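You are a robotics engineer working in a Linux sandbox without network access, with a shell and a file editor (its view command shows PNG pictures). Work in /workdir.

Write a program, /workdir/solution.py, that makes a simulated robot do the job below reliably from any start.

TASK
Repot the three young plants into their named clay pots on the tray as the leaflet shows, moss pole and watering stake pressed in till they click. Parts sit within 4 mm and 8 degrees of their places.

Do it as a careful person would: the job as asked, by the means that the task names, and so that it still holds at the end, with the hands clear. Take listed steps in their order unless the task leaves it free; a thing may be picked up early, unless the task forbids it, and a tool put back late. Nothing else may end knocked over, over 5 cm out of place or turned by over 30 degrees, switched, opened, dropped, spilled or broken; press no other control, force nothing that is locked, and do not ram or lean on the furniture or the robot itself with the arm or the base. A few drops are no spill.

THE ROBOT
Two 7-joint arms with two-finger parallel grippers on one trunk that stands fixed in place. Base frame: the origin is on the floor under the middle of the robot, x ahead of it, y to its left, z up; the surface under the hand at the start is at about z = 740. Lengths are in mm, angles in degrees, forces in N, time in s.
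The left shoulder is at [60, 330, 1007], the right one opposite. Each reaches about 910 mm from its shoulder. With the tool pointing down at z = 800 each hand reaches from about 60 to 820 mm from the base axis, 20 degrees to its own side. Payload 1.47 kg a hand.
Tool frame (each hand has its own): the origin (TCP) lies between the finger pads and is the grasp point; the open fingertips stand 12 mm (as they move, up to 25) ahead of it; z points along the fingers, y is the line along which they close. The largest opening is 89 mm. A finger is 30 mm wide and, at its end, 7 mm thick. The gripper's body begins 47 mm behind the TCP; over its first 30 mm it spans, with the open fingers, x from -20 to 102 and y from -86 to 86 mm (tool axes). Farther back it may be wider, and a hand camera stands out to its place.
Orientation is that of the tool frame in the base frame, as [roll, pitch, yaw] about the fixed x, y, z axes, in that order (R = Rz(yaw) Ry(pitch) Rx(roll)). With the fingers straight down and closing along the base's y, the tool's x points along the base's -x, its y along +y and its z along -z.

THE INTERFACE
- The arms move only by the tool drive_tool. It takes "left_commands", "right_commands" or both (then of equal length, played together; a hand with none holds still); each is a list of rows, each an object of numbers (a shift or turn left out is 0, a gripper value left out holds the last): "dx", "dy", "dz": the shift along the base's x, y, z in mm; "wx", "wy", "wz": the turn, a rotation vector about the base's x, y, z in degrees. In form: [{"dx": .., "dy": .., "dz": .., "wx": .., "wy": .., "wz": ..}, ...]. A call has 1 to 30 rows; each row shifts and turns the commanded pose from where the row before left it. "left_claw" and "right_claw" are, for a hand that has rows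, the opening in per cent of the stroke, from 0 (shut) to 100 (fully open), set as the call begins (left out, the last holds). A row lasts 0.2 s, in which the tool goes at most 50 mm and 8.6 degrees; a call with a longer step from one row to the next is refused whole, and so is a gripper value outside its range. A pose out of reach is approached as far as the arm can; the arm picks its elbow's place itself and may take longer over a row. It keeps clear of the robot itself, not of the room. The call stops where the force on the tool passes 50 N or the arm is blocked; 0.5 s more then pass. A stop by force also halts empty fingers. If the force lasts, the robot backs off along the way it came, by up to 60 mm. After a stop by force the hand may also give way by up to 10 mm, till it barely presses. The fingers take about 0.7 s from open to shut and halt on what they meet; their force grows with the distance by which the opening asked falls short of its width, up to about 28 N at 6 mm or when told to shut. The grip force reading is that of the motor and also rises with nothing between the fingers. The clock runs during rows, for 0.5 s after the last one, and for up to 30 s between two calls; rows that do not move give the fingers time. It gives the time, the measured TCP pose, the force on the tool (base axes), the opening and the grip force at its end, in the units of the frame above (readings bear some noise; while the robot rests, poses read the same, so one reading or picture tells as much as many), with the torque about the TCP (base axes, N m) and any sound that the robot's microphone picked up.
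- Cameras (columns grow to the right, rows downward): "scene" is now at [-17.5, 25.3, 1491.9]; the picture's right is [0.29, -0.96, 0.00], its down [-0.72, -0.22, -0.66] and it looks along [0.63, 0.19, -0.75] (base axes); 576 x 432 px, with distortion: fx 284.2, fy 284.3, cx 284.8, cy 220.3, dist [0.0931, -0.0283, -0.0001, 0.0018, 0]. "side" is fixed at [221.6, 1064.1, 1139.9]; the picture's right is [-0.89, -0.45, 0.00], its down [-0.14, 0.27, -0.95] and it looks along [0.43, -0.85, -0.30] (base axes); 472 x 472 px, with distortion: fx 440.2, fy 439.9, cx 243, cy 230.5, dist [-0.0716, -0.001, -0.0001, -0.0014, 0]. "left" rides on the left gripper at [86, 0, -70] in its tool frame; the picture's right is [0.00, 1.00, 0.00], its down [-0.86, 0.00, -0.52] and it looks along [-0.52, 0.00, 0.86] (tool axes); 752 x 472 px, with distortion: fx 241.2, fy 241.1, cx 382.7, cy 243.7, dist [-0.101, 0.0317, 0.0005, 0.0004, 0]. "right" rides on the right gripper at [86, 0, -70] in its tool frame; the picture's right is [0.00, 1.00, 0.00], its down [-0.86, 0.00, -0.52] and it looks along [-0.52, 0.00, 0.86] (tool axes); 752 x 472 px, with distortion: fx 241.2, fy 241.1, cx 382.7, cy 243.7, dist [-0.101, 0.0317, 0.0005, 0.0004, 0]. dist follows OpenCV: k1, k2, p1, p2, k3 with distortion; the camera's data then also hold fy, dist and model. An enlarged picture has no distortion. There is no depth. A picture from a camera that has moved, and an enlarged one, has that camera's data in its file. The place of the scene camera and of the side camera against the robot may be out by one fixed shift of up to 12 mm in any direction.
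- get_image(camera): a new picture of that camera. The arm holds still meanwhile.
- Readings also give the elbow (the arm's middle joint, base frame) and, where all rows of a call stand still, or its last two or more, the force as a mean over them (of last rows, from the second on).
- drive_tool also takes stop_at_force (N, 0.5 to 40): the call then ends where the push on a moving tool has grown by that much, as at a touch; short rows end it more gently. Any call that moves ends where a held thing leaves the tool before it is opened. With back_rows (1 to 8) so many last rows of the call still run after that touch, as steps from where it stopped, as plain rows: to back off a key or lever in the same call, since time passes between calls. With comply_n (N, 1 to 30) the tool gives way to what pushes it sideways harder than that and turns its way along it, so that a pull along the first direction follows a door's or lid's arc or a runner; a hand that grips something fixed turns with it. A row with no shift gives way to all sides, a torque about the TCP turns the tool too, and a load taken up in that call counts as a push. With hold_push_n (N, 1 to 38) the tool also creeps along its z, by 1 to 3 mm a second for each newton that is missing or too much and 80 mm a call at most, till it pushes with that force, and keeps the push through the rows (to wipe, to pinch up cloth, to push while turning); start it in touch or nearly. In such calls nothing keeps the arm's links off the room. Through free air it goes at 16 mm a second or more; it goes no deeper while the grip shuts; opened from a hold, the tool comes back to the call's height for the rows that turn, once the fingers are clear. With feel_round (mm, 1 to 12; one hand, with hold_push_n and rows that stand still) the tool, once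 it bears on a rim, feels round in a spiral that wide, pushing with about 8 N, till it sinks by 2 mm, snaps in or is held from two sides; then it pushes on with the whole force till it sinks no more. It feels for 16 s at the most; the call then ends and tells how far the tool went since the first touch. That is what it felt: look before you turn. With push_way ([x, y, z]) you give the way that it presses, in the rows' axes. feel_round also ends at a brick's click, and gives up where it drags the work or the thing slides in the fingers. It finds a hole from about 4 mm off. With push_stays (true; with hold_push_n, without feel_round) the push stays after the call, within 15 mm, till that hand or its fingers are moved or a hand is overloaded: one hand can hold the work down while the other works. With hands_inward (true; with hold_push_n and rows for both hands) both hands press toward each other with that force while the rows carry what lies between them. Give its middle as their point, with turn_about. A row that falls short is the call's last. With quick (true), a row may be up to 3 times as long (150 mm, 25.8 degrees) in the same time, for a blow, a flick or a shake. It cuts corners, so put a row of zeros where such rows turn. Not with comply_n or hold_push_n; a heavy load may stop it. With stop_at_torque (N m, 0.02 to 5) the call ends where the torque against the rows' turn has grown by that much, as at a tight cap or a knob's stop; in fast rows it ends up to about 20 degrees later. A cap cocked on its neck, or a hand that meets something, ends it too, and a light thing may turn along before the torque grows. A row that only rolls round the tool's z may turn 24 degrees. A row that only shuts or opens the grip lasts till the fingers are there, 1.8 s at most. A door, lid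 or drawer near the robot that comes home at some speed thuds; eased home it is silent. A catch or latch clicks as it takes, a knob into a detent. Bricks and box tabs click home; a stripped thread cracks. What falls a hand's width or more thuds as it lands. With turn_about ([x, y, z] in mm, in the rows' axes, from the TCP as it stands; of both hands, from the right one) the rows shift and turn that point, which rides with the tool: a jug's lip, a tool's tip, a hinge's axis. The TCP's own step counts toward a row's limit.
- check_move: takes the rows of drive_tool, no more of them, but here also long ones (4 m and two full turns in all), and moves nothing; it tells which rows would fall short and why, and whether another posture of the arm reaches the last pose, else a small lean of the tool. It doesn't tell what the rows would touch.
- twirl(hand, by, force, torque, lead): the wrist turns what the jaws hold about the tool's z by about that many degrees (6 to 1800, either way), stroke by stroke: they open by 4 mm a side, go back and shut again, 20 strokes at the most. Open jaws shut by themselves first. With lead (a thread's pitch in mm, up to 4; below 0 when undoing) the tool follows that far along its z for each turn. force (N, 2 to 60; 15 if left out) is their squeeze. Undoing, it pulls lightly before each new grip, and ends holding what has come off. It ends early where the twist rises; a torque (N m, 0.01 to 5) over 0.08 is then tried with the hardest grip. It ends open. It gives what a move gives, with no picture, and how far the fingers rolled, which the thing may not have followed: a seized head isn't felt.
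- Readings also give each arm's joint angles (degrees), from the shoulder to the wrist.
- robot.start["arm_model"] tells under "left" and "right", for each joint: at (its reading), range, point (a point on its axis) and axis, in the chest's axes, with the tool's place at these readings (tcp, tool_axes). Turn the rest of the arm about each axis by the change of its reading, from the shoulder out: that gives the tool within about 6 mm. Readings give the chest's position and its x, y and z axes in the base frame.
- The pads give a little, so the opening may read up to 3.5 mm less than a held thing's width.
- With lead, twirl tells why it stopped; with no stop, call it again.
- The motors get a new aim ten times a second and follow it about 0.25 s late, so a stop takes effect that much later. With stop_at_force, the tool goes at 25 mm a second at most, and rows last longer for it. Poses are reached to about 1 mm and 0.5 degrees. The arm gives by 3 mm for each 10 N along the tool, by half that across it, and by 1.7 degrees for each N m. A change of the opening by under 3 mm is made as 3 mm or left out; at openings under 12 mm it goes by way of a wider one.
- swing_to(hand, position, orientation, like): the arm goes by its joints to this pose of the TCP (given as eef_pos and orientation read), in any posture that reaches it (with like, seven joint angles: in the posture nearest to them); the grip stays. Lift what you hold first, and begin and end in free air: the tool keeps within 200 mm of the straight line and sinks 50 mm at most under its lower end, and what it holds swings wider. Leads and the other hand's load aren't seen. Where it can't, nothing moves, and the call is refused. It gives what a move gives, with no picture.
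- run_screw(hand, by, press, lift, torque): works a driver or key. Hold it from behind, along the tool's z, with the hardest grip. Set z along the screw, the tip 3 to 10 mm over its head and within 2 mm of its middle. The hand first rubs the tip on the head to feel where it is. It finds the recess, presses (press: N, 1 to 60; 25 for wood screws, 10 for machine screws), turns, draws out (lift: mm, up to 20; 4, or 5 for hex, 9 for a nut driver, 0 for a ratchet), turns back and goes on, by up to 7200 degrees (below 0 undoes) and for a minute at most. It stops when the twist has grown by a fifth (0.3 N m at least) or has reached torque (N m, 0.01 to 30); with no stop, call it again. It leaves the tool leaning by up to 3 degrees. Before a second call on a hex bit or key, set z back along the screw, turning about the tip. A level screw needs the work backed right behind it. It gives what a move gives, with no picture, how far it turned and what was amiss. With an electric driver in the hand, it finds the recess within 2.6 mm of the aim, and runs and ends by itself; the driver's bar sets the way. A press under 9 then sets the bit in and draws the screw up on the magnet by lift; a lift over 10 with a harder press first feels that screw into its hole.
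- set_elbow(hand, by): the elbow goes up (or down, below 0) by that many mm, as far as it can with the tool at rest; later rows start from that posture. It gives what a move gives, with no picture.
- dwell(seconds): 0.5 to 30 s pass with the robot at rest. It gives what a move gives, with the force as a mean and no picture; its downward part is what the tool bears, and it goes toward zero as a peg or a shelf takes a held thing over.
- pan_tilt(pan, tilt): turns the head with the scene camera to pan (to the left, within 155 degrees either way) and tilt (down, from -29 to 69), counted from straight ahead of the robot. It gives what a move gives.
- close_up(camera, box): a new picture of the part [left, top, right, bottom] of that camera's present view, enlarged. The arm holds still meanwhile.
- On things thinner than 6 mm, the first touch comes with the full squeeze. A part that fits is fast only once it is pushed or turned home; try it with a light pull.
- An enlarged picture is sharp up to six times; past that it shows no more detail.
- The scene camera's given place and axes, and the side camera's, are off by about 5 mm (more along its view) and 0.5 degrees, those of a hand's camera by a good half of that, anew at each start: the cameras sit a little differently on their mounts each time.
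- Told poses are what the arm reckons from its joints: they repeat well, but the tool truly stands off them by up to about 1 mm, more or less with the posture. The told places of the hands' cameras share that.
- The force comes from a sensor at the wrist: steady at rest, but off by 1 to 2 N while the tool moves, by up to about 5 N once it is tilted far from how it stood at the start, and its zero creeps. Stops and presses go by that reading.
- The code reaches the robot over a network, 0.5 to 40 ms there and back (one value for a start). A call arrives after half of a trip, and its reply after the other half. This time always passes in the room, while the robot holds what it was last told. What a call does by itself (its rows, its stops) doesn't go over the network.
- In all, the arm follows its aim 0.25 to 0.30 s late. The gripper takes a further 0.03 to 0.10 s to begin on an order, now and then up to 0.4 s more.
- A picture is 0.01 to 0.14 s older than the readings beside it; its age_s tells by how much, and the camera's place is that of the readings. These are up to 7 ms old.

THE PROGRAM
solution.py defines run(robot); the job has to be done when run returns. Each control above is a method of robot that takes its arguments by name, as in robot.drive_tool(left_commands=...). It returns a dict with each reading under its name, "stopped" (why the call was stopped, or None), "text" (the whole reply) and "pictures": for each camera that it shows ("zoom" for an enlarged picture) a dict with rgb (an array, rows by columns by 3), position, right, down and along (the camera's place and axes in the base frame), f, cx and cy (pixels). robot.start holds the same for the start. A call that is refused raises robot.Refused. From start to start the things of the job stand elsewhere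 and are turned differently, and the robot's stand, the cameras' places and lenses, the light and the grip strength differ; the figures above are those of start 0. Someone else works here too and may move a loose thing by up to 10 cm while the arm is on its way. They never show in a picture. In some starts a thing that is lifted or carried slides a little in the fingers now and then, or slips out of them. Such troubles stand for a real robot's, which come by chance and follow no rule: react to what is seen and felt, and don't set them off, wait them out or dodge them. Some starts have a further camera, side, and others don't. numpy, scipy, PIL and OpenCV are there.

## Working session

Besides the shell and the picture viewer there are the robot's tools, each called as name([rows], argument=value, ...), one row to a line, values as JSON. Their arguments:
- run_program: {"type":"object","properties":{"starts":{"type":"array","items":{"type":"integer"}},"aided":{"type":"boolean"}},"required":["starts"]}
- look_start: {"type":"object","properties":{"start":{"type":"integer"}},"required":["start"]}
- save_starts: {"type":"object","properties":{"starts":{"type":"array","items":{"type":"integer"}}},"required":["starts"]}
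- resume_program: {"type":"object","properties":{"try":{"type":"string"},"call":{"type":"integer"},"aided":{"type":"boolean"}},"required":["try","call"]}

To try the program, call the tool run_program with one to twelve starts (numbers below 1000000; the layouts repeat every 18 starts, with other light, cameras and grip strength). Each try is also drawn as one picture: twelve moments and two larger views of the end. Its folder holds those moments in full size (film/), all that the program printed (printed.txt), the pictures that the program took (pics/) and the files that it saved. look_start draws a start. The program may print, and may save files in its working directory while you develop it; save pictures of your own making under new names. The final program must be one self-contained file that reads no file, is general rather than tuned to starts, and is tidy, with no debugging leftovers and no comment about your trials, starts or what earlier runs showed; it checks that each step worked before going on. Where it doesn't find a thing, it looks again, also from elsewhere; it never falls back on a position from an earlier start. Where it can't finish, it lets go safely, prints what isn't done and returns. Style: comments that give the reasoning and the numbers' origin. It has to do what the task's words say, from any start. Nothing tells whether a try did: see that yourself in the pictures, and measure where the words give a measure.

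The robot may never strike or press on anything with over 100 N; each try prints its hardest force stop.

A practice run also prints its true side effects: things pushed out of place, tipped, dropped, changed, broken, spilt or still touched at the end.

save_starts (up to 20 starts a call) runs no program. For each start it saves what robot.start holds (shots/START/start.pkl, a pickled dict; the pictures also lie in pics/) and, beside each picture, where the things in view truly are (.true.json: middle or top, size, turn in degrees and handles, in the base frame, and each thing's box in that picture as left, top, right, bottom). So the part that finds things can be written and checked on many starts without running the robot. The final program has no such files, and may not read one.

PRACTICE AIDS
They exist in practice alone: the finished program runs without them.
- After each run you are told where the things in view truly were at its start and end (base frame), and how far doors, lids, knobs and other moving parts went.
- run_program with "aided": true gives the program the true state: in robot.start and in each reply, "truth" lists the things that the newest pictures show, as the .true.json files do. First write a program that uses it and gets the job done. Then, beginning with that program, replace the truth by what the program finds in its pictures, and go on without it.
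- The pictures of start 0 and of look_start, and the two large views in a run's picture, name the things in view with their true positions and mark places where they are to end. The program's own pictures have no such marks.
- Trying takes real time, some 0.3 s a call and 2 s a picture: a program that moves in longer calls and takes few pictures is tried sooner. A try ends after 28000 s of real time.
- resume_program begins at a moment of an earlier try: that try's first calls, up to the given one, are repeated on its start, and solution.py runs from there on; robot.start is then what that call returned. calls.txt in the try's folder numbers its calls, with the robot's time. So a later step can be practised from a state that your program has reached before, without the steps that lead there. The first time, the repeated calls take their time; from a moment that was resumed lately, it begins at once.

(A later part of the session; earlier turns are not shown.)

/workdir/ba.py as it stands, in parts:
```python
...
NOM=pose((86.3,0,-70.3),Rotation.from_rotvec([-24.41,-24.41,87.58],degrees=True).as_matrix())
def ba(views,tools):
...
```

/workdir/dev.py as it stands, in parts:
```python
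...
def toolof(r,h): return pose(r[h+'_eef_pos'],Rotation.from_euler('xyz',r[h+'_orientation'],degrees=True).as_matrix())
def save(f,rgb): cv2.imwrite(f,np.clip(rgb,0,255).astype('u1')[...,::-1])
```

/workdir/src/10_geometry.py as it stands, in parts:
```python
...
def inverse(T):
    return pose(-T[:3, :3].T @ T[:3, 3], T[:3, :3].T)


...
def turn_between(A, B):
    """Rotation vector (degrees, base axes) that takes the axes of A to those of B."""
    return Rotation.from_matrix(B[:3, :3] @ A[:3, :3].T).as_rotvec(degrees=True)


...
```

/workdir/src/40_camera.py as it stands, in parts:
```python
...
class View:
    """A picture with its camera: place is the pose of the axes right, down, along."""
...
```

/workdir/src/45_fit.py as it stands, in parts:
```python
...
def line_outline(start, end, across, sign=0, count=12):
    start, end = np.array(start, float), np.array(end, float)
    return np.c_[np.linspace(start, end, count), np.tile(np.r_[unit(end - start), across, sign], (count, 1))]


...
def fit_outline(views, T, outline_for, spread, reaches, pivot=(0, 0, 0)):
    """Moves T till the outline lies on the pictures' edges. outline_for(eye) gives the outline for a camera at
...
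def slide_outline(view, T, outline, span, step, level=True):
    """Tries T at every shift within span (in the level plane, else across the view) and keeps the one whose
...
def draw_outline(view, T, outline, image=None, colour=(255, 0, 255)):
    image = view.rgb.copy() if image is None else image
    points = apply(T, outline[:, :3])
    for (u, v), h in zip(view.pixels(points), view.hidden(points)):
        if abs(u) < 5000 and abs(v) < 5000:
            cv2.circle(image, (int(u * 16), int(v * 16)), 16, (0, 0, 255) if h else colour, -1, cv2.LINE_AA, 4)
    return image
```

```bash
cd /workdir && cat src/40_camera.py src/45_fit.py dev.py && head -c 1500 runs/008_start0/printed.txt
```

```text
# ---------------------------------------------------------------- pictures

class View:
    """A picture with its camera: place is the pose of the axes right, down, along."""

    def __init__(self, picture, correction=None):
        self.rgb = np.ascontiguousarray(picture["rgb"], np.uint8)
        self.height, self.width = self.rgb.shape[:2]
        axes = np.array([picture["right"], picture["down"], picture["along"]], float).T
        self.told = pose(picture["position"], Rotation.from_matrix(axes).as_matrix())
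        self.place = self.told if correction is None else self.told @ correction
        self.focal = np.array([picture["f"], picture.get("fy", picture["f"])], float)
        self.centre = np.array([picture["cx"], picture["cy"]], float)
        self.dist = np.array(picture.get("dist", np.zeros(5)), float)
        self.smooth = cv2.GaussianBlur(self.rgb.astype(np.float32), (0, 0), 0.7)

    @property
    def eye(self):
        return self.place[:3, 3]

    def pixels(self, points):
        """Pixels of points in the base frame; those behind or far beside the lens come out off the picture."""
        local = (np.asarray(points, float) - self.eye) @ self.place[:3, :3]
        depth = np.maximum(local[..., 2], 1e-3)
        x, y = local[..., 0] / depth, local[..., 1] / depth
        r2 = x * x + y * y
        k1, k2, p1, p2, k3 = self.dist
        wide = r2 > (5.0 if k2 >= 0 else 2.5)
        r2 = np.where(wide, 0, r2)
        gain = 1 + r2 * (k1 + r2 * (k2 + r2 * k3))
        bent = np.stack([x * gain + 2 * p1 * x * y + p2 * (r2 + 2 * x * x),
                         y * gain + p1 * (r2 + 2 * y * y) + 2 * p2 * x * y], -1)
        return np.where(wide[..., None], -1e4, bent * self.focal + self.centre)

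    def inside(self, pixels, margin=1.0):
        return np.all((pixels >= margin) & (pixels <= np.array([self.width, self.height]) - 1 - margin), axis=-1)

    def colours(self, pixels):
        grid = np.asarray(pixels, np.float32)
        flat = grid.reshape(-1, 2)
        padded = np.resize(flat, ((len(flat) + 999) // 1000, 1000, 2))
        out = cv2.remap(self.smooth, padded, None, cv2.INTER_LINEAR, borderMode=cv2.BORDER_REPLICATE)
        return out.reshape(-1, 3)[:len(flat)].reshape(grid.shape[:-1] + (3,))

    def rays(self, pixels):
        matrix = np.array([[self.focal[0], 0, self.centre[0]], [0, self.focal[1], self.centre[1]], [0, 0, 1]])
        flat = cv2.undistortPointsIter(np.asarray(pixels, float).reshape(-1, 1, 2), matrix, self.dist, None, None,
                                       (cv2.TERM_CRITERIA_COUNT, 30, 0)).reshape(-1, 2)
        return unit(np.c_[flat, np.ones(len(flat))] @ self.place[:3, :3].T)

    def on_level(self, pixels, z):
        rays = self.rays(pixels)
        return self.eye + rays * ((z - self.eye[2]) / rays[:, 2:])

    def scale(self, point):
        """Millimetres to a pixel at that point."""
        return float((np.asarray(point) - self.eye) @ self.place[:3, 2]) / self.focal[0]

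    def hidden(self, points):
        return np.zeros(len(points), bool)


# ---------------------------------------------------------------- fitting known outlines to pictures
# An outline is an array of rows: point, direction of the edge, direction across it, and a sign:
# +1 if the picture gets lighter that way, -1 if darker, 0 if any change of colour will do.

def circle_outline(radius, z, sign=0, count=60, centre=(0, 0)):
    points = ring(radius, z, count, centre)
    outward = ring(1.0, 0.0, count)
    return np.c_[points, np.cross(UP, outward), outward, np.full(count, sign)]


def line_outline(start, end, across, sign=0, count=12):
    start, end = np.array(start, float), np.array(end, float)
    return np.c_[np.linspace(start, end, count), np.tile(np.r_[unit(end - start), across, sign], (count, 1))]


def flank_outline(eye, foot, top, sign=0, count=12, centre=(0, 0)):
    """The two sides of an upright cone, (radius, z) at its foot and top, as seen from eye."""
    (r0, z0), (r1, z1) = foot, top
    offset = np.array([eye[0] - centre[0], eye[1] - centre[1]])
    cosine = (r0 + (r1 - r0) * (eye[2] - z0) / (z1 - z0)) / max(norm(offset), 1e-6)
    if abs(cosine) > 0.97:
        return np.zeros((0, 10))
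    middle = np.array([centre[0], centre[1], 0.0])
    sides = [heading(bearing(offset) + way * np.degrees(np.arccos(cosine))) for way in (1, -1)]
    return np.vstack([line_outline(middle + r0 * d + z0 * UP, middle + r1 * d + z1 * UP, d, sign, count) for d in sides])


def edge_profiles(view, T, outline, reach):
    """For each point of the outline: its pixel, the normal there, and the edge strength at each step along it."""
    points = apply(T, outline[:, :3])
    pixels = view.pixels(points)
    tangent = unit(view.pixels(points + 0.3 * outline[:, 3:6] @ T[:3, :3].T) - pixels)
    normal = tangent[:, ::-1] * (1, -1)
    across = view.pixels(points + 0.3 * outline[:, 6:9] @ T[:3, :3].T) - pixels
    normal *= np.where(np.sum(normal * across, 1) < 0, -1, 1)[:, None]
    steps = np.arange(-reach - 1.0, reach + 1.1)
    along = pixels[:, None] + steps[None, :, None] * normal[:, None]
    colour = sum(view.colours(along + k * tangent[:, None]) for k in (-1.5, 0, 1.5)) / 3
    # Contrast relative to the brightness, so that dim and bright pictures count alike.
    change = (colour[:, 2:] - colour[:, :-2]) / (colour[:, 1:-1].mean(-1, keepdims=True) + 40)
    sign = outline[:, 9:]
    strength = np.where(sign == 0, np.linalg.norm(change, axis=-1) / np.sqrt(3), sign * change.mean(-1))
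    seen = view.inside(pixels, 2) & ~view.hidden(points)
    return pixels, normal, strength * seen[:, None], seen


def find_edges(view, T, outline, reach):
    """The nearest clear edge to each point of the outline: (pixel, normal, found, in view)."""
    pixels, normal, strength, seen = edge_profiles(view, T, outline, reach)
    steps = np.arange(-reach, reach + 1.0)
    inner = strength[:, 1:-1]
    peak = (inner >= strength[:, :-2]) & (inner > strength[:, 2:]) & (inner > 0.022)
    merit = np.where(peak, np.sqrt(np.clip(inner, 0, 0.25)) * np.exp(-0.5 * (steps[1:-1] / reach) ** 2 * 2), 0)
    best = merit.argmax(1) + 1
    a, b, c = (strength[np.arange(len(best)), best + k] for k in (-1, 0, 1))
    offset = steps[best] + np.clip(0.5 * (a - c) / np.minimum(a - 2 * b + c, -1e-9), -0.5, 0.5)
    return pixels + offset[:, None] * normal, normal, merit.max(1) > 0, seen


def nudged(T, change, pivot):
    """T shifted by change[:3] and turned by change[3:] (degrees, base axes) about its own point pivot."""
    turn = Rotation.from_rotvec(np.radians(change[3:])).as_matrix()
    about = apply(T, pivot)
    return pose(about + change[:3] + turn @ (T[:3, 3] - about), turn @ T[:3, :3])


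def fit_outline(views, T, outline_for, spread, reaches, pivot=(0, 0, 0)):
    """Moves T till the outline lies on the pictures' edges. outline_for(eye) gives the outline for a camera at
    that place in the thing's frame; spread is how far each of the six freedoms may be off (mm, degrees);
    reaches are the search widths in mm, round by round. Gives the pose and the share of the outline in view
    that met an edge."""
    spread = np.maximum(np.array(spread, float), 1e-3)
    change, share = np.zeros(6), 0.0
    for reach in reaches:
        now = nudged(T, change, pivot)
        matches, in_view = [], 0
        for view in views:
            outline = outline_for(apply(inverse(now), view.eye))
            size = view.scale(apply(now, pivot))
            if len(outline) == 0 or size <= 0:
                continue
            width = int(np.clip(np.ceil(reach / size), 3, 70))
            target, normal, found, seen = find_edges(view, now, outline, width)
            in_view += seen.sum()
            if found.any():
                matches.append((view, outline[found, :3], target[found], normal[found], max(size, 0.3), size))
        if sum(len(match[1]) for match in matches) < 12:
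            return now, 0.0

        def misses(trial):
            at = nudged(T, trial, pivot)
            return np.concatenate([np.sum((view.pixels(apply(at, points)) - target) * normal, 1) * size / grain
                                   for view, points, target, normal, grain, size in matches])

        for softness in (reach / 0.8, reach / 1.6, reach / 3.2):
            miss = misses(change)
            slope = np.stack([(misses(change + 0.02 * step) - miss) / 0.02 for step in np.eye(6)], 1)
            weight = 0.25 / (1 + (miss / max(softness, 1.0)) ** 2) ** 2
            change = change - np.linalg.solve(slope.T @ (slope * weight[:, None]) + np.diag(spread ** -2.0),
                                              slope.T @ (weight * miss) + change / spread ** 2)
        share = float(np.sum(np.abs(misses(change)) < 1.6)) / max(in_view, 1)
    return nudged(T, change, pivot), share


def slide_outline(view, T, outline, span, step, level=True):
    """Tries T at every shift within span (in the level plane, else across the view) and keeps the one whose
    outline has the most edge under it: a start for fit_outline that is free of nearby false edges."""
    ticks = np.arange(-span, span + step / 2, step)
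    axes = np.eye(3)[:2] if level else view.place[:3, :2].T
    shifts = np.stack(np.meshgrid(ticks, ticks), -1).reshape(-1, 2) @ axes
    _, normal, _, _ = edge_profiles(view, T, outline, 1)
    points = apply(T, outline[:, :3])
    pixels = view.pixels(points[None] + shifts[:, None])
    gap = max(1.2, 0.6 * step / view.scale(points.mean(0)))
    outer, inner = view.colours(pixels + gap * normal), view.colours(pixels - gap * normal)
    change = (outer - inner) / ((outer + inner).mean(-1, keepdims=True) / 2 + 40)
    sign = outline[:, 9]
    strength = np.where(sign == 0, np.linalg.norm(change, axis=-1) / np.sqrt(3), sign * change.mean(-1))
    merit = (np.clip(strength, -0.1, 0.2) * view.inside(pixels, 2))[:, ~view.hidden(points)].sum(1)
    return shifted(T, shifts[merit.argmax()])


def draw_outline(view, T, outline, image=None, colour=(255, 0, 255)):
    image = view.rgb.copy() if image is None else image
    points = apply(T, outline[:, :3])
    for (u, v), h in zip(view.pixels(points), view.hidden(points)):
        if abs(u) < 5000 and abs(v) < 5000:
            cv2.circle(image, (int(u * 16), int(v * 16)), 16, (0, 0, 255) if h else colour, -1, cv2.LINE_AA, 4)
    return image
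import glob,json,pickle,os,sys,time
for _f in sorted(glob.glob('/workdir/src/[0-9]*.py')):
    if not _f.endswith('0.py'): exec(compile(open(_f).read(),_f,'exec'))
np.set_printoptions(precision=2,suppress=True,linewidth=170)
def loadpic(f):
    c=json.load(open(f[:-4]+'.json')); c['rgb']=cv2.imread(f)[...,::-1]; return c
def start(s): return pickle.load(open(f'/workdir/shots/{s}/start.pkl','rb'))
def toolof(r,h): return pose(r[h+'_eef_pos'],Rotation.from_euler('xyz',r[h+'_orientation'],degrees=True).as_matrix())
def save(f,rgb): cv2.imwrite(f,np.clip(rgb,0,255).astype('u1')[...,::-1])
line left 1.2 [415.0, 156.7, 1099.9] [180.0, 0.1, 180.0] F [0.4, -0.4, -0.1] op 88.8 0.0 [40.3, -16.3, -12.0, 111.6, -3.4, 84.4, -150.8]  
line right 2.4 [417.4, -150.7, 1100.3] [-179.7, 0.3, 180.0] F [-0.3, -0.2, 0.1] op 88.8 0.1 [84.9, -23.8, -45.8, 110.1, -17.3, 87.1, -137.4]  
{'stopped': None, 'text': 'every row is in reach', 'every row is in reach': '', 'truth': [{'name': 'windowsill tray', 'centre': [724.0, 231.0, 750.0], 'size': [410.0, 125.0, 20.0], 'yaw': -90.0, 'tilt': 0, 'foot_top_z': [740.0, 760.0]}, {'name': 'terracotta windowsill pot', 'centre': [717.0, 583.0, 790.0], 'size': [110.0, 110.0, 101.0], 'yaw': 16.0, 'tilt': 0, 'foot_top_z': [740.0, 841.0]}, {'name': 'drain disc', 'centre': [582.0, 313.0, 755.0], 'size': [56.0, 56.0, 31.0], 'yaw': 23.0, 'tilt': 0, 'foot_top_z': [740.0, 771.0]}, {'name': 'young monstera', 'centre': [790.0, -140.0, 861.0], 'size': [87.0, 100.0, 225.0], 'yaw': -15.0, 'tilt': 0, 'foot_top_z': [748.0, 973.0]}, {'name': 'cream windowsill pot', 'centre': [384.0, 504.0, 790.0], 'size': [110.0, 110.0, 101.0], 'yaw': -98.0, 'tilt': 0, 'foot_top_z': [740.0, 841.0]}, {'name': 'drain disc', 'centre': [602.0, 227.0, 755.0], 'size': [56.0, 56.0, 31.0], 'yaw': -93.0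, 'tilt': 0, 'foot_top_z': [740.0, 771.0]}, {'name': 'young money tree', 'centre': [679.0, -112.0, 856.0], 'size': [104.0, 102.0, 217.0], 'yaw': -15.0, 'tilt': 0, 'foot_top_z': [748.0, 965.0]}, {'name': 'slate windowsill pot', 'centre': [430.0, 219.0, 790.0], 'size': [110.0, 110.0, 101.0]
```

```bash
cd /workdir && cat src/60_routes.py src/30_motion0.py collect_tail.py
```

```text
# ---------------------------------------------------------------- routes

class Space:
    """What a hand and its load have to keep clear of: a cloud of surface points, and the bench."""

    def __init__(self, clouds, bench):
        self.tree = cKDTree(np.vstack(clouds), balanced_tree=False)
        self.bench = bench

    def gaps(self, balls, floor=True):
        """The least gap for each set of balls [n, m, 4]; gaps over 40 mm all count as 40."""
        centres, radii = balls[..., :3], balls[..., 3]
        gap = np.full(radii.shape, 40.0)
        for part, widest in ((radii <= 14, 14), (radii > 14, 62)):
            if part.any():
                gap[part] = self.tree.query(centres[part], distance_upper_bound=widest + 40)[0] - radii[part]
        if floor:
            gap = np.minimum(gap, centres[..., 2] - radii - self.bench)
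        return np.minimum(gap.min(-1), 40.0)


def placed(tools, balls):
    tools = np.asarray(tools).reshape(-1, 4, 4)
    centres = np.einsum("nij,mj->nmi", tools[:, :3, :3], balls[:, :3]) + tools[:, None, :3, 3]
    return np.concatenate([centres, np.broadcast_to(balls[None, :, 3:], centres.shape[:2] + (1,))], -1)


class Leg:
    """A straight move. A level leg turns about the vertical, which keeps a load upright; any other
    turns the fingers' direction the short way and rolls about it. laps adds whole turns."""

    def __init__(self, start, end, level=False, laps=0):
        self.start, self.end, self.level = start, end, level
        A, B = start[:3, :3], end[:3, :3]
        self.axis = UP if level else A[:, 2]
        moved = B @ A.T @ self.axis
        cross = np.cross(self.axis, moved)
        self.swing = unit(cross) * np.arctan2(norm(cross), self.axis @ moved)
        rest = Rotation.from_rotvec(-self.swing).as_matrix() @ B @ A.T
        self.twist = Rotation.from_matrix(rest).as_rotvec() @ self.axis + 2 * np.pi * laps
        self.length = norm(end[:3, 3] - start[:3, 3])
        self.angle = np.degrees(np.hypot(self.twist, norm(self.swing)))

    def at(self, shares):
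        shares = np.asarray(shares, float)[:, None]
        turn = Rotation.from_rotvec(shares * self.swing) * Rotation.from_rotvec(shares * self.twist * self.axis)
        tools = np.tile(np.eye(4), (len(shares), 1, 1))
        tools[:, :3, :3] = turn.as_matrix() @ self.start[:3, :3]
        tools[:, :3, 3] = self.start[:3, 3] + shares * (self.end[:3, 3] - self.start[:3, 3])
        return tools

    def steps(self, shift=14.0, turn=4.0):
        count = int(max(1, np.ceil(self.length / shift), np.ceil(self.angle / turn)))
        return self.at(np.arange(1, count + 1) / count)

    def paced(self, shift, turn):
        """One pose a row, the first and last rows shorter so that nothing is jerked."""
        need = max(self.length / shift, self.angle / turn, 0.01)
        count = int(np.ceil(need + 1)) if need > 1 else 1 + (need > 0.4)
        pace = np.minimum(1.0, np.minimum(np.arange(count) + 1, count - np.arange(count)) / 2)
        return self.at(np.cumsum(pace) / pace.sum())

    def effort(self):
        return np.hypot(self.length, 4 * self.angle) + 40


def chain_of(poses, level=False):
    return [Leg(a, b, level) for a, b in zip(poses, poses[1:])]


class Router:
    """Finds legs from the arm's present angles to a goal, clear of the space, after which the arm can
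    still follow the poses in then."""

    MARGIN = 14.0

    def __init__(self, kinematics, space, balls, q, start, goal, then=(), level=False):
        self.kinematics, self.space, self.balls, self.level = kinematics, space, balls, level
        self.q, self.start, self.goal = q, start, goal
        self.then = [tool for leg in chain_of([goal, *then], level) for tool in leg.steps()]
        self.ends = [(T[:3, 3], space.gaps(placed(T, balls))[0]) for T in (start, goal)]

    def walk(self, q, leg):
        """The arm's angles after the leg, or None. The margin is asked in full only away from the two ends."""
        tools = leg.steps()
        need = np.full(len(tools), self.MARGIN)
        for position, gap in self.ends:
            need = np.minimum(need, gap - 1.5 + 0.12 * np.linalg.norm(tools[:, :3, 3] - position, axis=1))
        trail = self.kinematics.follow(q, tools)
        if trail is None or np.any(self.space.gaps(placed(tools, self.balls)) < need):
            return None
        angles, elbows, wrists, forearms = trail
        stretched = np.linalg.norm(wrists - self.kinematics.shoulder, axis=1) > self.kinematics.stretch - 2.5
        if stretched.any() or np.any(self.space.gaps(arm_balls(tools, elbows, wrists, forearms)) < np.minimum(need, 8)):
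            return None
        return angles[-1]

    def works(self, legs, q=None):
        q = self.q if q is None else q
        for leg in legs:
            q = self.walk(q, leg)
            if q is None:
                return False
        return not self.then or self.kinematics.follow(q, self.then) is not None

    def ways_round(self, start, end):
        legs = [Leg(start, end, self.level, laps) for laps in (0, 1, -1)]
        return sorted((leg for leg in legs if abs(leg.twist) < np.radians(350)), key=Leg.effort)

    def plain_routes(self):
        """Straight, or up, across and down, the way across also bowed toward the shoulder."""
        start, goal, routes = self.start, self.goal, []
        top = max(start[2, 3], goal[2, 3])
        for whole in self.ways_round(start, goal):
            routes.append([whole])
            for height in top + np.array([0, 35, 70, 110, 150, 200, 250]):
                if height > max(top, 1190):
                    continue
                for rise in (True, False):
                    a = shifted(start, (0, 0, height - start[2, 3])) if rise else start
                    for sink in (True, False):
                        b = shifted(goal, (0, 0, height - goal[2, 3])) if sink else goal
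                        for bow in (0, 70, 150):
                            middle = whole.at([0.5])[0]
                            middle[2, 3] = height
                            middle[:2, 3] += bow * unit(self.kinematics.shoulder[:2] - middle[:2, 3])
                            if bow or not (rise and sink):
                                across = chain_of([a, middle, b], self.level)
                            else:
                                across = [Leg(a, b, self.level, round((whole.twist - Leg(a, b, self.level).twist) / 6.28))]
                            legs = [Leg(start, a), *across, Leg(b, goal)]
                            routes.append([leg for leg in legs if leg.length > 0.5 or leg.angle > 0.2])
        return sorted(routes, key=lambda legs: sum(leg.effort() for leg in legs))

    def grown_route(self, rounds):
        """A random tree of legs from the start, tried against the goal from each new end."""
        random = np.random.default_rng(0)
        ends = [(self.start, self.q, [])]
        wholes = self.ways_round(self.start, self.goal)
        over_goal = [shifted(self.goal, by) for by in
                     (70 * UP, 140 * UP, -90 * self.goal[:3, 2], 60 * UP - 60 * self.goal[:3, 2])]
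        for _ in range(rounds):
            T, q, legs = ends[random.integers(len(ends))] if random.random() < 0.7 else ends[0]
            via = wholes[random.integers(len(wholes))].at([random.uniform(-0.1, 1.1)])[0]
            if random.random() < 0.3:
                via = T.copy()
            via[:3, 3] += random.normal((-40, 0, 60), (70, 70, 70))
            if not self.level:
                via[:3, :3] = rot(unit(random.normal(size=3)), random.uniform(0, 30)) @ via[:3, :3]
            leg = Leg(T, via, self.level)
            q = self.walk(q, leg) if via[0, 3] > 230 else None
            if q is None:
                continue
            ends.append((via, q, legs + [leg]))
            last = over_goal[random.integers(len(over_goal))]
            for rest in ([[way] for way in self.ways_round(via, self.goal)]
                         + [[way, Leg(last, self.goal)] for way in self.ways_round(via, last)]):
                if self.works(rest, q):
                    return self.shortened(legs + [leg] + rest)
        return None

    def shortened(self, legs):
        for k in range(len(legs) - 1):
            for way in self.ways_round(legs[k].start, legs[k + 1].end):
                if self.works(legs[:k] + [way] + legs[k + 2:]):
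                    return self.shortened(legs[:k] + [way] + legs[k + 2:])
        return legs

    def find(self, rounds=500):
        return next((legs for legs in self.plain_routes() if self.works(legs)), None) or self.grown_route(rounds)

class Rig:
    def __init__(s, robot):
        s.robot=robot; s.st=robot.start
        s.kin={h:Kinematics(robot.start['arm_model'][h],np.array(robot.start['chest position'])) for h in ('left','right')}
    def tool(s,h):
        return pose(s.st[h+'_eef_pos'],Rotation.from_euler('xyz',s.st[h+'_orientation'],degrees=True).as_matrix())
    def show(s,h,tag=''):
        t=s.st; print(tag,h,t['t'],t[h+'_eef_pos'],t[h+'_orientation'],'F',t[h+'_contact_force'],'op',t[h+'_opening'],t[h+'_grasp_force'],t[h+'_joint angles'],t['stopped'] or '',[l for l in t['text'].split('\n') if 'sound' in l or 'heard' in l] or '')
    def swing(s,h,T):
        q,_,_,_,c=s.kin[h].best(T)
        if not np.isfinite(c[0]): print('unreachable',T[:3,3]); return False
        try: s.st=s.robot.swing_to(hand=h,position=T[:3,3].tolist(),orientation=Rotation.from_matrix(T[:3,:3]).as_euler('xyz',degrees=True).tolist(),like=q[0].tolist())
        except s.robot.Refused as e: print('refused',e); return False
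        s.show(h,'swing'); print('   wanted',q[0].round(0),c.round(2)); return True
    def line(s,h,T,step=35,rest=1,**kw):
        A=s.tool(h); d=T[:3,3]-A[:3,3]; w=turn_between(A,T)
        n=int(max(1,np.ceil(norm(d)/step),np.ceil(norm(w)/7)))
        row=dict(zip(('dx','dy','dz','wx','wy','wz'),(np.r_[d,w]/n).tolist()))
        rows=[row]*n+[{}]*rest
        for k in range(0,len(rows),30):
            s.st=s.robot.drive_tool(**{h+'_commands':rows[k:k+30]},**kw)
            if s.st['stopped']: break
        s.show(h,'line'); return s.st
    def claw(s,h,mm):
        s.st=s.robot.drive_tool(**{h+'_commands':[{}]*4,h+'_claw':min(100,mm/0.888)}); s.show(h,'claw')
    def cam(s,name):
        if name not in s.cams: s.cams[name]=s.robot.start['pictures'][name]
    def zoom(s,name,X,half):
        p=dict(s.robot.start['pictures'][name])
        if name in s.kin:
            T0=pose(s.robot.start[name+'_eef_pos'],Rotation.from_euler('xyz',s.robot.start[name+'_orientation'],degrees=True).as_matrix())
            M=s.tool(name)@inverse(T0); p['position']=apply(M,p['position'])
            for k in ('right','down','along'): p[k]=M[:3,:3]@p[k]
        d=np.array(X,float)-p['position']; x=d@p['right']/(d@p['along']); y=d@p['down']/(d@p['along'])
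        k=p['dist']; r2=x*x+y*y; g=1+k[0]*r2+k[1]*r2*r2
        u,v=p['cx']+p['f']*x*g,p['cy']+p['f']*y*g; h=half*p['f']/(d@p['along']); H,W=p['rgb'].shape[:2]
        try: return s.robot.close_up(camera=name,box=[int(max(0,u-h*W/H)),int(max(0,v-h)),int(min(W,u+h*W/H)),int(min(H,v+h))])
        except s.robot.Refused as e: print('zoom refused',e)

import pickle
def run(robot):
    g=Rig(robot); data=[]
    xs,ys=np.meshgrid(np.arange(330,1000,8.),np.arange(-700,800,8.))
    roof=np.c_[xs.ravel(),ys.ravel(),np.where((xs.ravel()>420)&(np.abs(ys.ravel()+100)<270)|(xs.ravel()>830),1000,845)]
    sp=Space([roof],740)
    def go(h,T):
        r=Router(g.kin[h],sp,hand_balls(88.8),np.array(g.st[h+'_joint angles']),g.tool(h),T); legs=r.find()
        if legs is None: print('no route',h,T[:3,3]); return False
        q=r.q
        for l in legs: q=r.walk(q,l)
        P=[legs[0].start]+[t for l in legs for t in l.paced(45,8)]
        rows=[dict(zip(('dx','dy','dz','wx','wy','wz'),np.r_[b[:3,3]-a[:3,3],turn_between(a,b)].tolist())) for a,b in zip(P,P[1:])]+[{}]
        if not data: print(robot.check_move(**{h+'_commands':rows[:30]}))
        for k in range(0,len(rows),30): g.st=robot.drive_tool(**{h+'_commands':rows[k:k+30]})
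        print(h,len(legs),len(rows),g.st['t'],(g.tool(h)[:3,3]-T[:3,3]).round(1),(np.array(g.st[h+'_joint angles'])-q).round(0),q.round(0),g.st['stopped'])
        return True
    def shot(tag,h,box=None):
        r=robot.get_image(camera=h) if box is None else robot.close_up(camera=h,box=box)
        if not data: print({k:v for k,v in r.items() if k not in('pictures','truth')})
        data.append(dict(tag=tag,cam=h,pic=list(r['pictures'].values())[0],tool=g.tool(h) if h in g.kin else None,truth=r.get('truth')))
    for h in ('left','right'): g.line(h,shifted(g.tool(h),(-20,0,1100-g.tool(h)[2,3])))
    for h,sg in (('right',-1),('left',1)):
        go(h,pose((450,300*sg,1120),tool_axes(0,55,180)))
        shot('cal',h); shot('calz',h,[130,200,640,471])
        if sg>0:
            go(h,pose((480,380,1130),tool_axes(0,15,90))); shot('s1',h)
            go(h,pose((540,120,1130),tool_axes(-20,20,0))); shot('s2',h)
            go(h,pose((560,200,1120),tool_axes(-30,35,-90+180))); shot('s3',h)
        else:
            go(h,pose((560,-200,1120),tool_axes(30,35,-90))); shot('s3',h)
            go(h,pose((500,-120,1130),tool_axes(10,10,-20))); shot('s2',h)
        go(h,pose((220,660*sg,1120),tool_axes(50*sg,20,90*sg)))
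    shot('scene','scene'); 
    g.st=robot.pan_tilt(pan=12,tilt=48); shot('scene2','scene')
    shot('sl','scene',[110,130,330,295]); shot('sr','scene',[260,130,480,295])
    pickle.dump(dict(start={k:v for k,v in robot.start.items()},data=data),open('data.pkl','wb'))
```

```bash
cd /workdir && cat tile.py calfit.py ba.py && ls runs/008_start0 runs/008_start0/pics && python3 tile.py a.png 3 s=0.8 runs/008_start0/pics/0*.png >/dev/null; python3 -c "
import cv2;print(cv2.imread('a.png').shape)"
```

```text
import sys,cv2,numpy as np
# usage: tile.py out cols [rot] files...
out=sys.argv[1]; cols=int(sys.argv[2]); fs=sys.argv[3:]
rot=False; sc=1
if fs[0]=='rot': rot=True; fs=fs[1:]
if fs[0].startswith('s='): sc=float(fs[0][2:]); fs=fs[1:]
ims=[cv2.imread(f) for f in fs]
if rot: ims=[cv2.rotate(i,cv2.ROTATE_180) for i in ims]
if sc!=1: ims=[cv2.resize(i,None,fx=sc,fy=sc,interpolation=cv2.INTER_AREA if sc<1 else cv2.INTER_CUBIC) for i in ims]
for i,f in zip(ims,fs): cv2.putText(i,f.split('/')[-1][:-4],(3,14),0,.5,(0,255,255),1)
H=max(i.shape[0] for i in ims); W=max(i.shape[1] for i in ims)
rows=(len(ims)+cols-1)//cols
m=np.zeros((rows*H,cols*W,3),np.uint8)
for k,i in enumerate(ims): m[k//cols*H:k//cols*H+i.shape[0],k%cols*W:k%cols*W+i.shape[1]]=i
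cv2.imwrite(out,m)
from dev import *
NOM=pose((86.3,0,-70.3),Rotation.from_rotvec([-24.41,-24.41,87.58],degrees=True).as_matrix())
def back(u,v,axis,val):
    d=NOM[:3,:3]@[u/1000,v/1000+.1,1]; o=NOM[:3,3]+[0,-3.6,0]+[1,0,0]; return o+d*(val-o[axis])/d[axis]
seg=[[(-10,44.4,12),(10,44.4,12),(0,-1,1),1,12],[(-15,44.4,6),(-15,44.4,-22),(-1,-1,0),1,20],[(15,51.4,7),(15,51.4,0),(1,1,0),1,8],[(15,52.4,-6),(15,52.4,-24),(1,1,0),1,14],
     [(13,47.5,11.3),(13,50,11.3),(0,0,1),1,5],[(6,70.2,-38),(6,78.5,-47),(0,1,1),1,24]]
for s in seg: s[0]=np.array(s[0],float); s[1]=np.array(s[1],float)
print(seg[5])
def outline(seg):
    o=np.vstack([line_outline(*s) for s in seg]); m=o*[1,-1,1,1,-1,1,1,-1,1,1]; return np.vstack([o,m])
views=[]
for s in range(18):
    for h in('left','right'):
        v=View(start(s)['pictures'][h]); v.place=NOM.copy(); views.append(v)
Ts=[]
for v in views:
    T=slide_outline(v,np.eye(4),outline(seg[:5]),7,0.7,level=False); T,_=fit_outline([v],T,lambda e:outline(seg[:5]),[2,2,2,.01,.01,.01],(2,1.5)); Ts.append(T)
ids=np.concatenate([np.full(s[4],k) for k,s in enumerate(seg)]*2); mir=np.r_[np.ones(len(ids)//2),-np.ones(len(ids)//2)]
frac=np.concatenate([np.linspace(0,1,s[4]) for s in seg]*2)
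E0=np.array([[s[0],s[1]] for s in seg]); E=E0.copy(); C=np.array([np.r_[T[:3,3],0,0,0] for T in Ts]); piv=NOM[:3,3]
for it,w in enumerate((6,6,5,5,4,3,3,3)):
    for k,s in enumerate(seg): s[0],s[1]=E[k]
    o=outline(seg); obs=[find_edges(v,nudged(np.eye(4),c,piv),o,w) for v,c in zip(views,C)]
    if it<3:
        ob2=[find_edges(v,nudged(np.eye(4),c,piv),o,16) for v,c in zip(views,C)]
        for a,b in zip(obs,ob2):
            for j in range(3): a[j][ids>=5]=b[j][ids>=5]
    def res(x):
        Ee=x[:E.size].reshape(E.shape); Cc=x[E.size:].reshape(-1,6)
        P=Ee[ids,0]*(1-frac[:,None])+Ee[ids,1]*frac[:,None]; P[:,1]*=mir
        r=[(np.sum((v.pixels(apply(nudged(np.eye(4),c,piv),P))-t)*n,1)*f) for v,c,(t,n,f,_) in zip(views,Cc,obs)]
        r=np.concatenate(r); sc=np.tile(np.where((ids>=5)&(it<3),5/(it+1),max(w/8,.4)),36); r=r/np.sqrt(1+(r/sc)**2)/.4
        sg=np.full(E.shape,1.5); sg[0,:,1]=.05; sg[1,:,1]=.05; sg[5:]=3; sg[5:,:,0]=.02; sg[1:4,:,0]=.3; sg[5,:,2]=.02; sg[4,:,1]=.02; sg[0,:,0]=.02; sg[1:4,:,2]=.02; sg[0,:,2]=.1
        return np.r_[r,((Ee-E0)/sg).ravel(),(Cc/[2,2,2,.3,.3,.3]).ravel()]
    from scipy.sparse import lil_matrix
    n=len(o); x0=np.r_[E.ravel(),C.ravel()]; S=lil_matrix((n*36+len(x0),len(x0)),dtype=int); S[:n*36,:E.size]=1
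    for i in range(36): S[i*n:(i+1)*n,E.size+6*i:E.size+6*i+6]=1
    for i in range(len(x0)): S[n*36+i,i]=1
    x=x0
    from scipy.optimize._numdiff import approx_derivative
    for k in range(5):
        J=approx_derivative(res,x,'2-point',abs_step=1e-4,sparsity=S).toarray(); x=x-np.linalg.solve(J.T@J,J.T@res(x))
    E=x[:E.size].reshape(E.shape); C=x[E.size:].reshape(-1,6)
    r=res(x)[:n*36].reshape(36,n); print(w,np.array([np.median(np.abs(r[:,ids==k]))*.4 for k in range(len(seg))]),np.mean([o_[2].mean() for o_ in obs]))
print(E.reshape(-1,6)); print(C.mean(0),C.std(0)); print(C[:8])
pickle.dump((E,C,seg),open('cal.pkl','wb'))
save('a.png',np.vstack([cv2.resize(draw_outline(views[i],nudged(np.eye(4),C[i],piv),outline(seg))[260:,60:700],None,fx=2,fy=2) for i in (0,9)]))
from dev import *
NOM=pose((86.3,0,-70.3),Rotation.from_rotvec([-24.41,-24.41,87.58],degrees=True).as_matrix())
def ba(views,tools):
    sift=cv2.SIFT_create(3000,contrastThreshold=.02); F=[]
    for v in views:
        k,d=sift.detectAndCompute(cv2.cvtColor(v.rgb,cv2.COLOR_RGB2GRAY),None); p=np.array([a.pt for a in k])-.25
        r=v.rays(p)@v.place[:3,:3]; ok=r[:,1]/r[:,2]<0.12; F.append((r[ok],d[ok]))
    obs=[]
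    for i in range(len(views)):
        for j in range(i):
            if norm(tools[i][:3,3]-tools[j][:3,3])<20: continue
            for a,b in cv2.BFMatcher().knnMatch(F[i][1],F[j][1],k=2):
                if a.distance<.75*b.distance: obs.append(np.r_[i,j,F[i][0][a.queryIdx],F[j][0][a.trainIdx]])
    obs=np.array(obs); I=obs[:,0].astype(int); J=obs[:,1].astype(int); tools=np.array(tools)
    def res(x):
        C=tools@inverse(nudged(np.eye(4),x,NOM[:3,3]))@NOM
        a=np.einsum('nij,nj->ni',C[I,:3,:3],obs[:,2:5]); b=np.einsum('nij,nj->ni',C[J,:3,:3],obs[:,5:8]); t=unit(C[I,:3,3]-C[J,:3,3])
        return np.sum(np.cross(a,b)*t,1)/np.sqrt(np.sum(np.cross(a,t)**2+np.cross(b,t)**2,1))*1000
    x=np.zeros(6)
    for sc in (10,4,2): 
        k=np.abs(res(x))<4*sc; x=least_squares(lambda x:res(x)[k],x,loss='cauchy',f_scale=sc/2).x
    return x,k.sum(),np.median(np.abs(res(x)[k]))
if __name__=='__main__':
    import re
    txt=open('runs/007_start0/printed.txt').read()
    rows=[(m[1],pose(eval(m[2]),Rotation.from_euler('xyz',eval(m[3]),degrees=True).as_matrix())) for m in re.findall(r'(swing|claw|line) (\w+) [\d.]+ (\[.*?\]) (\[.*?\])',txt)]
    for h,lo,hi in (('left',58,80),('right',25,55)):
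        vs=[View(loadpic(f)) for f in sorted(glob.glob('runs/007_start0/pics/*zoom.png')) if lo<=int(f[-12:-9])<=hi]
        print(h,ba(vs,[v.told@inverse(NOM) for v in vs]))
        print(h,ba(vs,[min((T for _,T in rows),key=lambda T:norm((T@NOM)[:3,3]-v.eye)) for v in vs]))
runs/008_start0:
calls.txt
data.pkl
film
film.png
pics
printed.txt
solution.py

runs/008_start0/pics:
000_left.json
000_left.png
000_right.json
000_right.png
000_scene.json
000_scene.png
000_side.json
000_side.png
006_right.json
006_right.png
007_zoom.json
007_zoom.png
009_right.json
009_right.png
012_right.json
012_right.png
016_left.json
016_left.png
017_zoom.json
017_zoom.png
019_left.json
019_left.png
022_left.json
022_left.png
024_left.json
024_left.png
027_scene.json
027_scene.png
029_scene.json
029_scene.png
030_zoom.json
030_zoom.png
031_zoom.json
031_zoom.png
(2268, 1806, 3)
```

View /workdir/a.png

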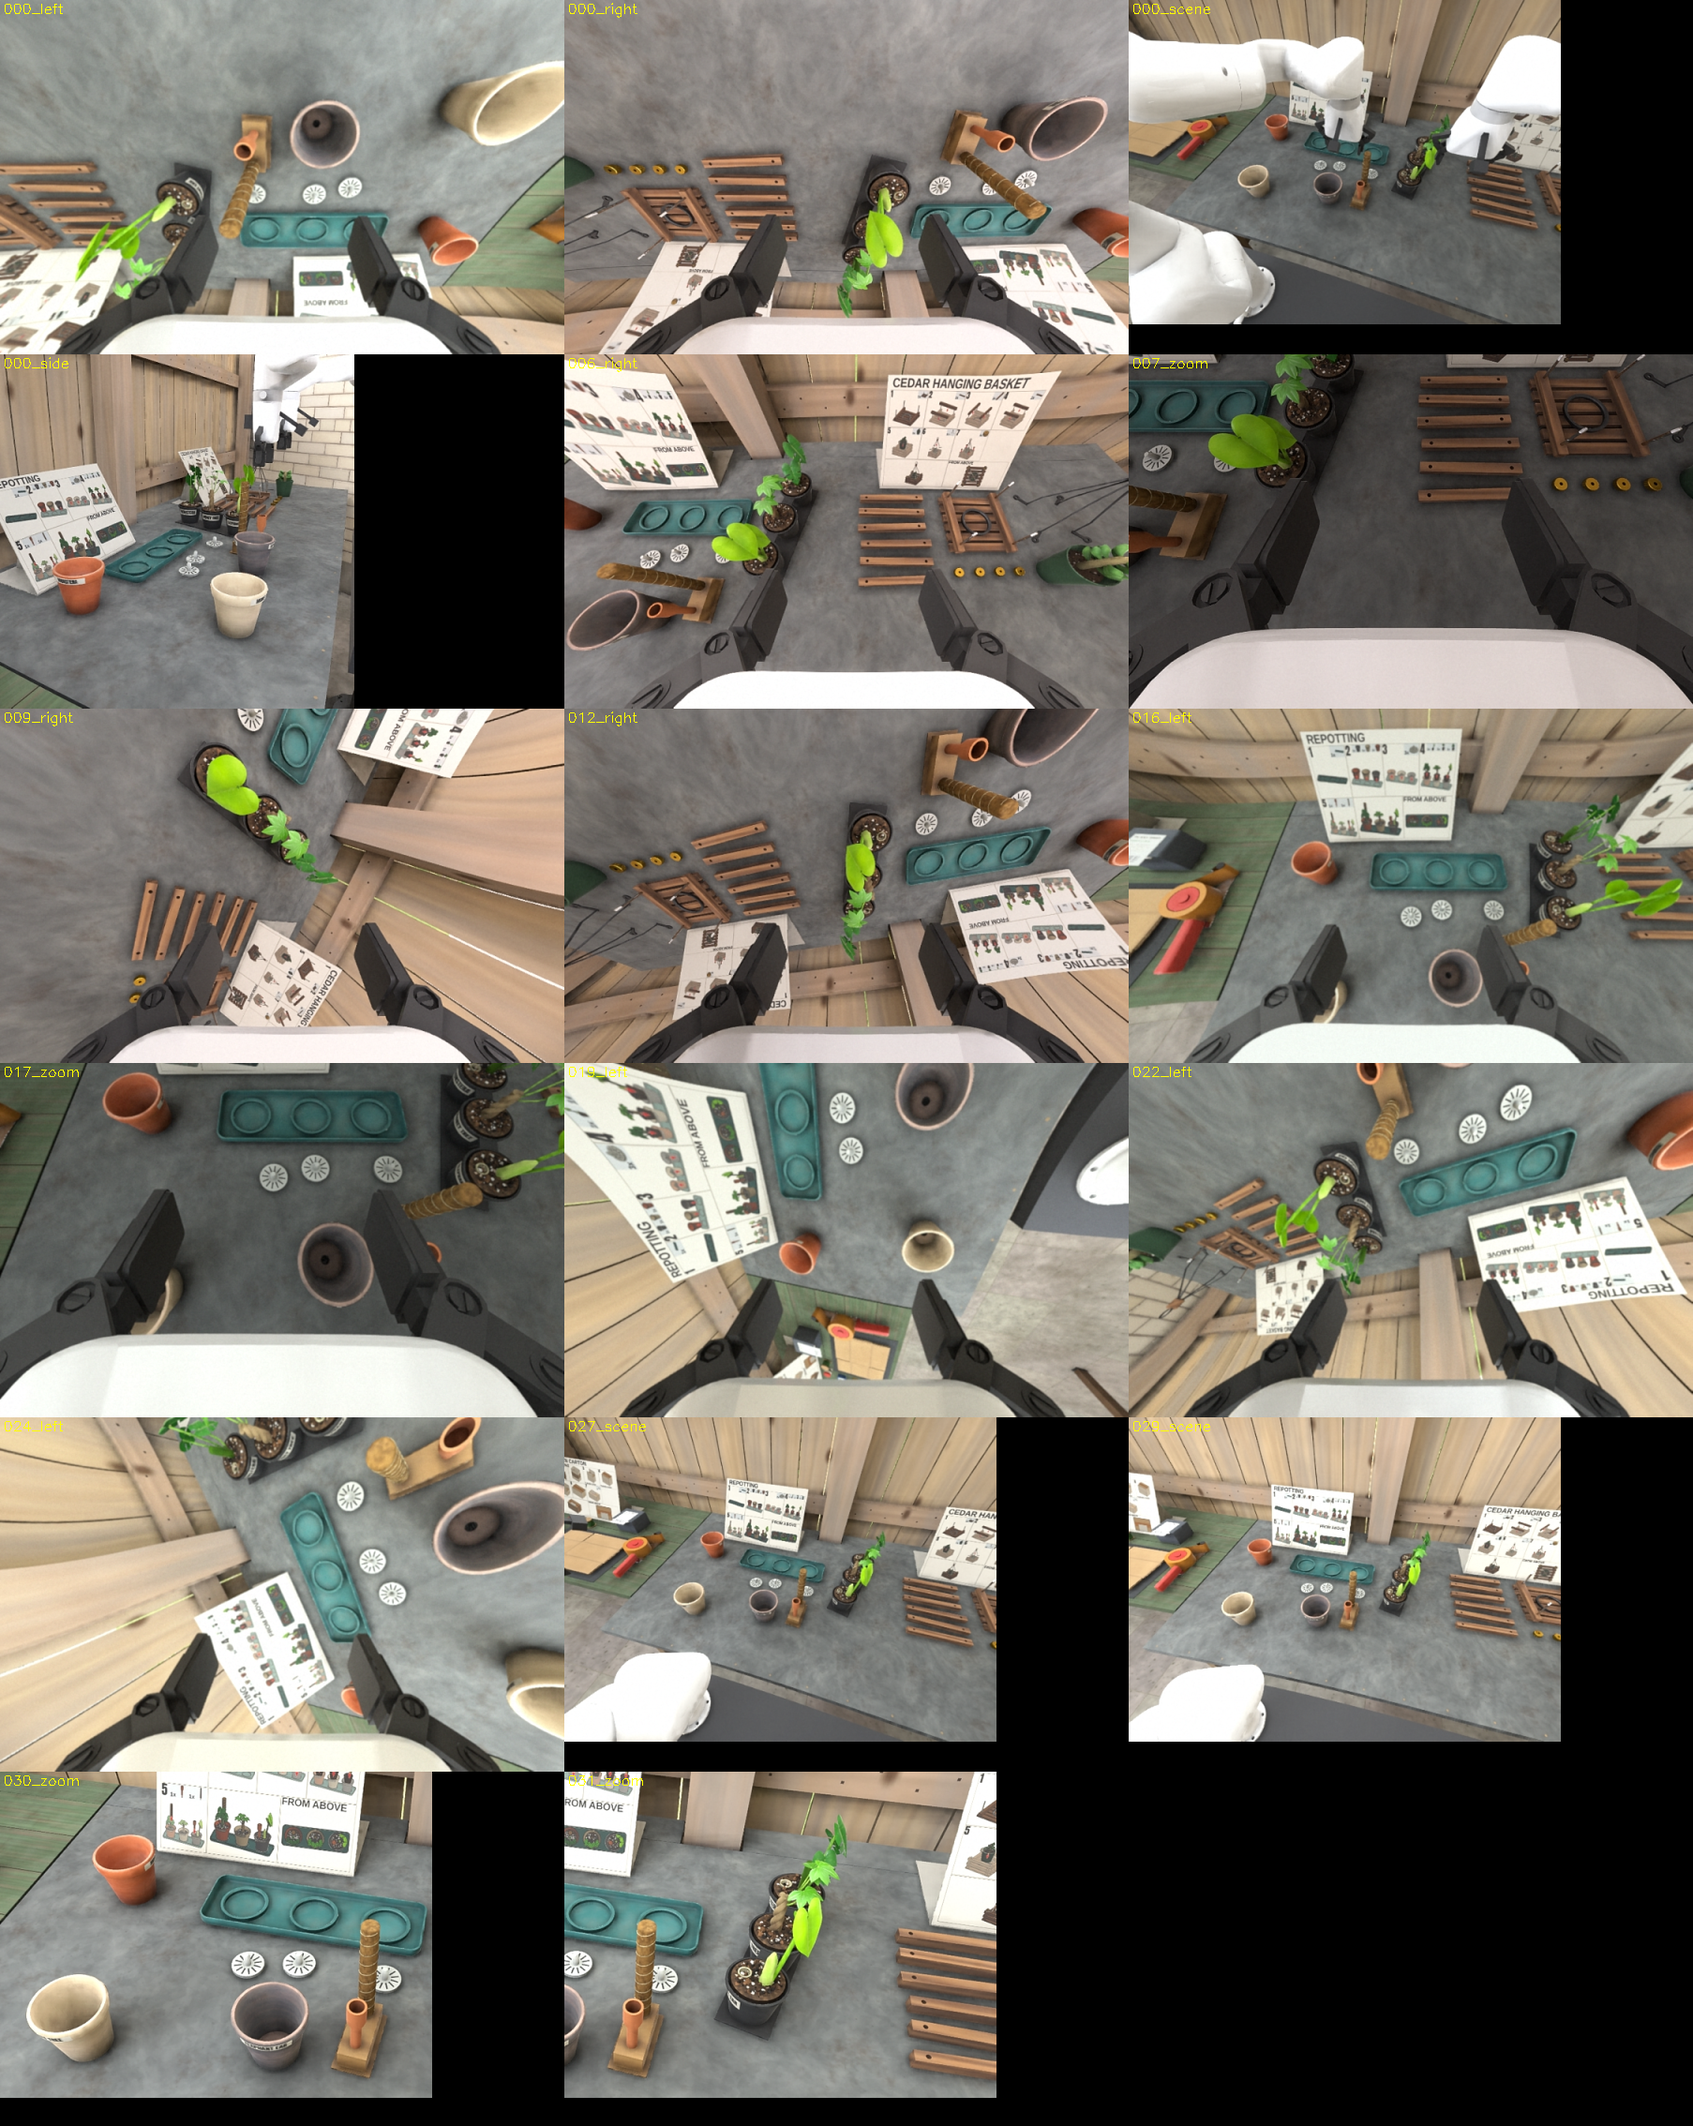

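```bash
cd /workdir && cat > t4.py <<'EOF'
from dev import *
from ba import ba,NOM
E,C,seg=pickle.load(open('cal.pkl','rb'))
print(E.reshape(-1,6))
def outline(seg):
    o=np.vstack([line_outline(*s) for s in seg]); m=o*[1,-1,1,1,-1,1,1,-1,1,1]; return np.vstack([o,m])
for k,s in enumerate(seg): s[0],s[1]=E[k]
ims=[]
for st in (0,11):
    D=pickle.load(open(f'runs/008_start{st}/data.pkl','rb'))
    for h in('left','right'):
        ds=[d for d in D['data'] if d['cam']==h]
        vs=[View(D['start']['pictures'][h])]+[View(d['pic']) for d in ds]; tools=[toolof(D['start'],h)]+[d['tool'] for d in ds]
        keep=[0,1]+list(range(3,len(vs)))
        print(st,h,'BA',ba([vs[i] for i in keep],[tools[i] for i in keep]))
        print('   told',[ (inverse(NOM)@inverse(t)@v.told)[:3,3].round(1) for v,t in zip(vs,tools)])
        v0,vz=vs[1],vs[2]; rel=inverse(v0.told)@vz.told; print(rel[:3,3],turn_between(v0.told,vz.told),vz.focal,vz.centre,vz.dist)
        for v,M in ((v0,NOM),(vz,NOM@rel)):
            v.place=M.copy()
            T=slide_outline(v,np.eye(4),outline(seg[:5]),7,0.7,level=False); T,sh=fit_outline([v],T,lambda e:outline(seg[:5]),[2,2,2,.01,.01,.01],(2,1.5),pivot=(0,0,0))
            T2,sh2=fit_outline([v],T,lambda e:outline(seg),[2,2,2,.3,.3,.3],(1.5,1),pivot=(0,0,0))
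            print('   fingers',T[:3,3],sh,'|',T2[:3,3],turn_between(np.eye(4),T2),sh2)
        ims.append(draw_outline(vz,T2,outline(seg))*1.0*(60/vz.rgb[:200].mean()*1.6))
save('a.png',np.vstack([np.hstack(ims[:2]),np.hstack(ims[2:])]))
EOF
python3 t4.py
```

```text
[[-10.    44.43  11.92  10.    44.41  11.97]
 [-14.71  44.42   6.   -14.68  44.41 -22.  ]
 [ 15.19  51.36   7.    15.24  51.37   0.  ]
 [ 14.57  52.98  -6.    14.58  52.87 -24.  ]
 [ 13.85  47.5   12.49  13.79  50.    12.57]
 [  6.    71.14 -38.     6.    79.83 -47.  ]]
0 left BA (array([-1.09, -1.66,  1.96,  0.01, -0.14, -0.01]), np.int64(631), np.float64(0.7309328578244556))
   told [array([ 1.1,  0.1, -0.2]), array([-1.4, -0.1, -0.3]), array([-1.4, -0.1, -0.3]), array([0.3, 1.6, 0.7]), array([ 1.2,  0.1, -0.7]), array([0.2, 1.4, 0.1])]
[-0.   -0.04 -0.09] [0. 0. 0.] [327.3 327.3] [373.  106.7] [0. 0. 0. 0. 0.]
   fingers [-0.86 -3.06 -0.68] 0.9661016949152542 | [-0.87 -3.07 -0.6 ] [-0.08 -0.08  0.07] 0.9156626506024096
   fingers [-0.94 -2.99 -0.68] 0.9491525423728814 | [-0.96 -2.99 -0.65] [-0.02 -0.02  0.05] 0.9424460431654677
0 right BA (array([-1.7 , -1.16,  1.67, -0.37,  0.17,  0.27]), np.int64(234), np.float64(0.8053452966154031))
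   told [array([-0.2, -1. ,  0.1]), array([0. , 0.8, 0. ]), array([0. , 0.8, 0. ]), array([-0.9,  0.1, -0.6]), array([-0.3, -0.6, -0.3])]
[0. 0. 0.] [-0. -0.  0.] [327.3 327.3] [373.  106.7] [0. 0. 0. 0. 0.]
   fingers [ 1.34  0.73 -1.08] 0.8135593220338984 | [ 1.31  0.73 -1.63] [ 0.    0.02 -0.01] 0.8313253012048193
   fingers [ 1.16  0.82 -0.  ] 0.6610169491525424 | [ 1.12  0.82 -1.54] [-0.03 -0.01 -0.03] 0.8805970149253731
11 left BA (array([ 2.8 ,  0.49, -2.22, -0.26, -0.04,  0.22]), np.int64(599), np.float64(0.6866300606860418))
   told [array([1.2, 1. , 0.3]), array([-1.2, -1.5,  0.1]), array([-1.2, -1.5,  0.1]), array([-1.3,  1.2,  0.5]), array([1.6, 0.8, 0.7]), array([-0.6,  1.2,  0.8])]
[0. 0. 0.] [ 0.01  0.   -0.  ] [327.3 327.3] [373.  106.7] [0. 0. 0. 0. 0.]
   fingers [2.36 1.37 1.82] 0.7372881355932204 | [2.36 1.4  1.76] [-0.09 -0.01  0.03] 0.536144578313253
   fingers [2.22 1.44 1.96] 0.7627118644067796 | [2.23 1.46 1.92] [-0.08 -0.    0.01] 0.6524822695035462
11 right BA (array([ 4.96, -0.21, -2.51,  0.53,  0.03,  0.15]), np.int64(248), np.float64(0.6410834493788762))
   told [array([ 0.5, -2.6, -0.1]), array([-0.3, -1. , -0.2]), array([-0.4, -1. , -0.2]), array([ 0. , -2.7, -0.7]), array([ 0.8, -2.8, -0.4])]
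[-0.1  0.   0. ] [-0.   -0.    0.01] [327.3 327.3] [373.  106.7] [0. 0. 0. 0. 0.]
   fingers [ 5.06 -0.54  4.31] 0.635593220338983 | [ 5.06 -0.6   4.97] [ 0.13  0.02 -0.05] 0.5120481927710844
   fingers [ 4.87 -0.56  3.55] 0.6016949152542372 | [ 4.89 -0.53  4.36] [0.01 0.05 0.07] 0.5314685314685315
```

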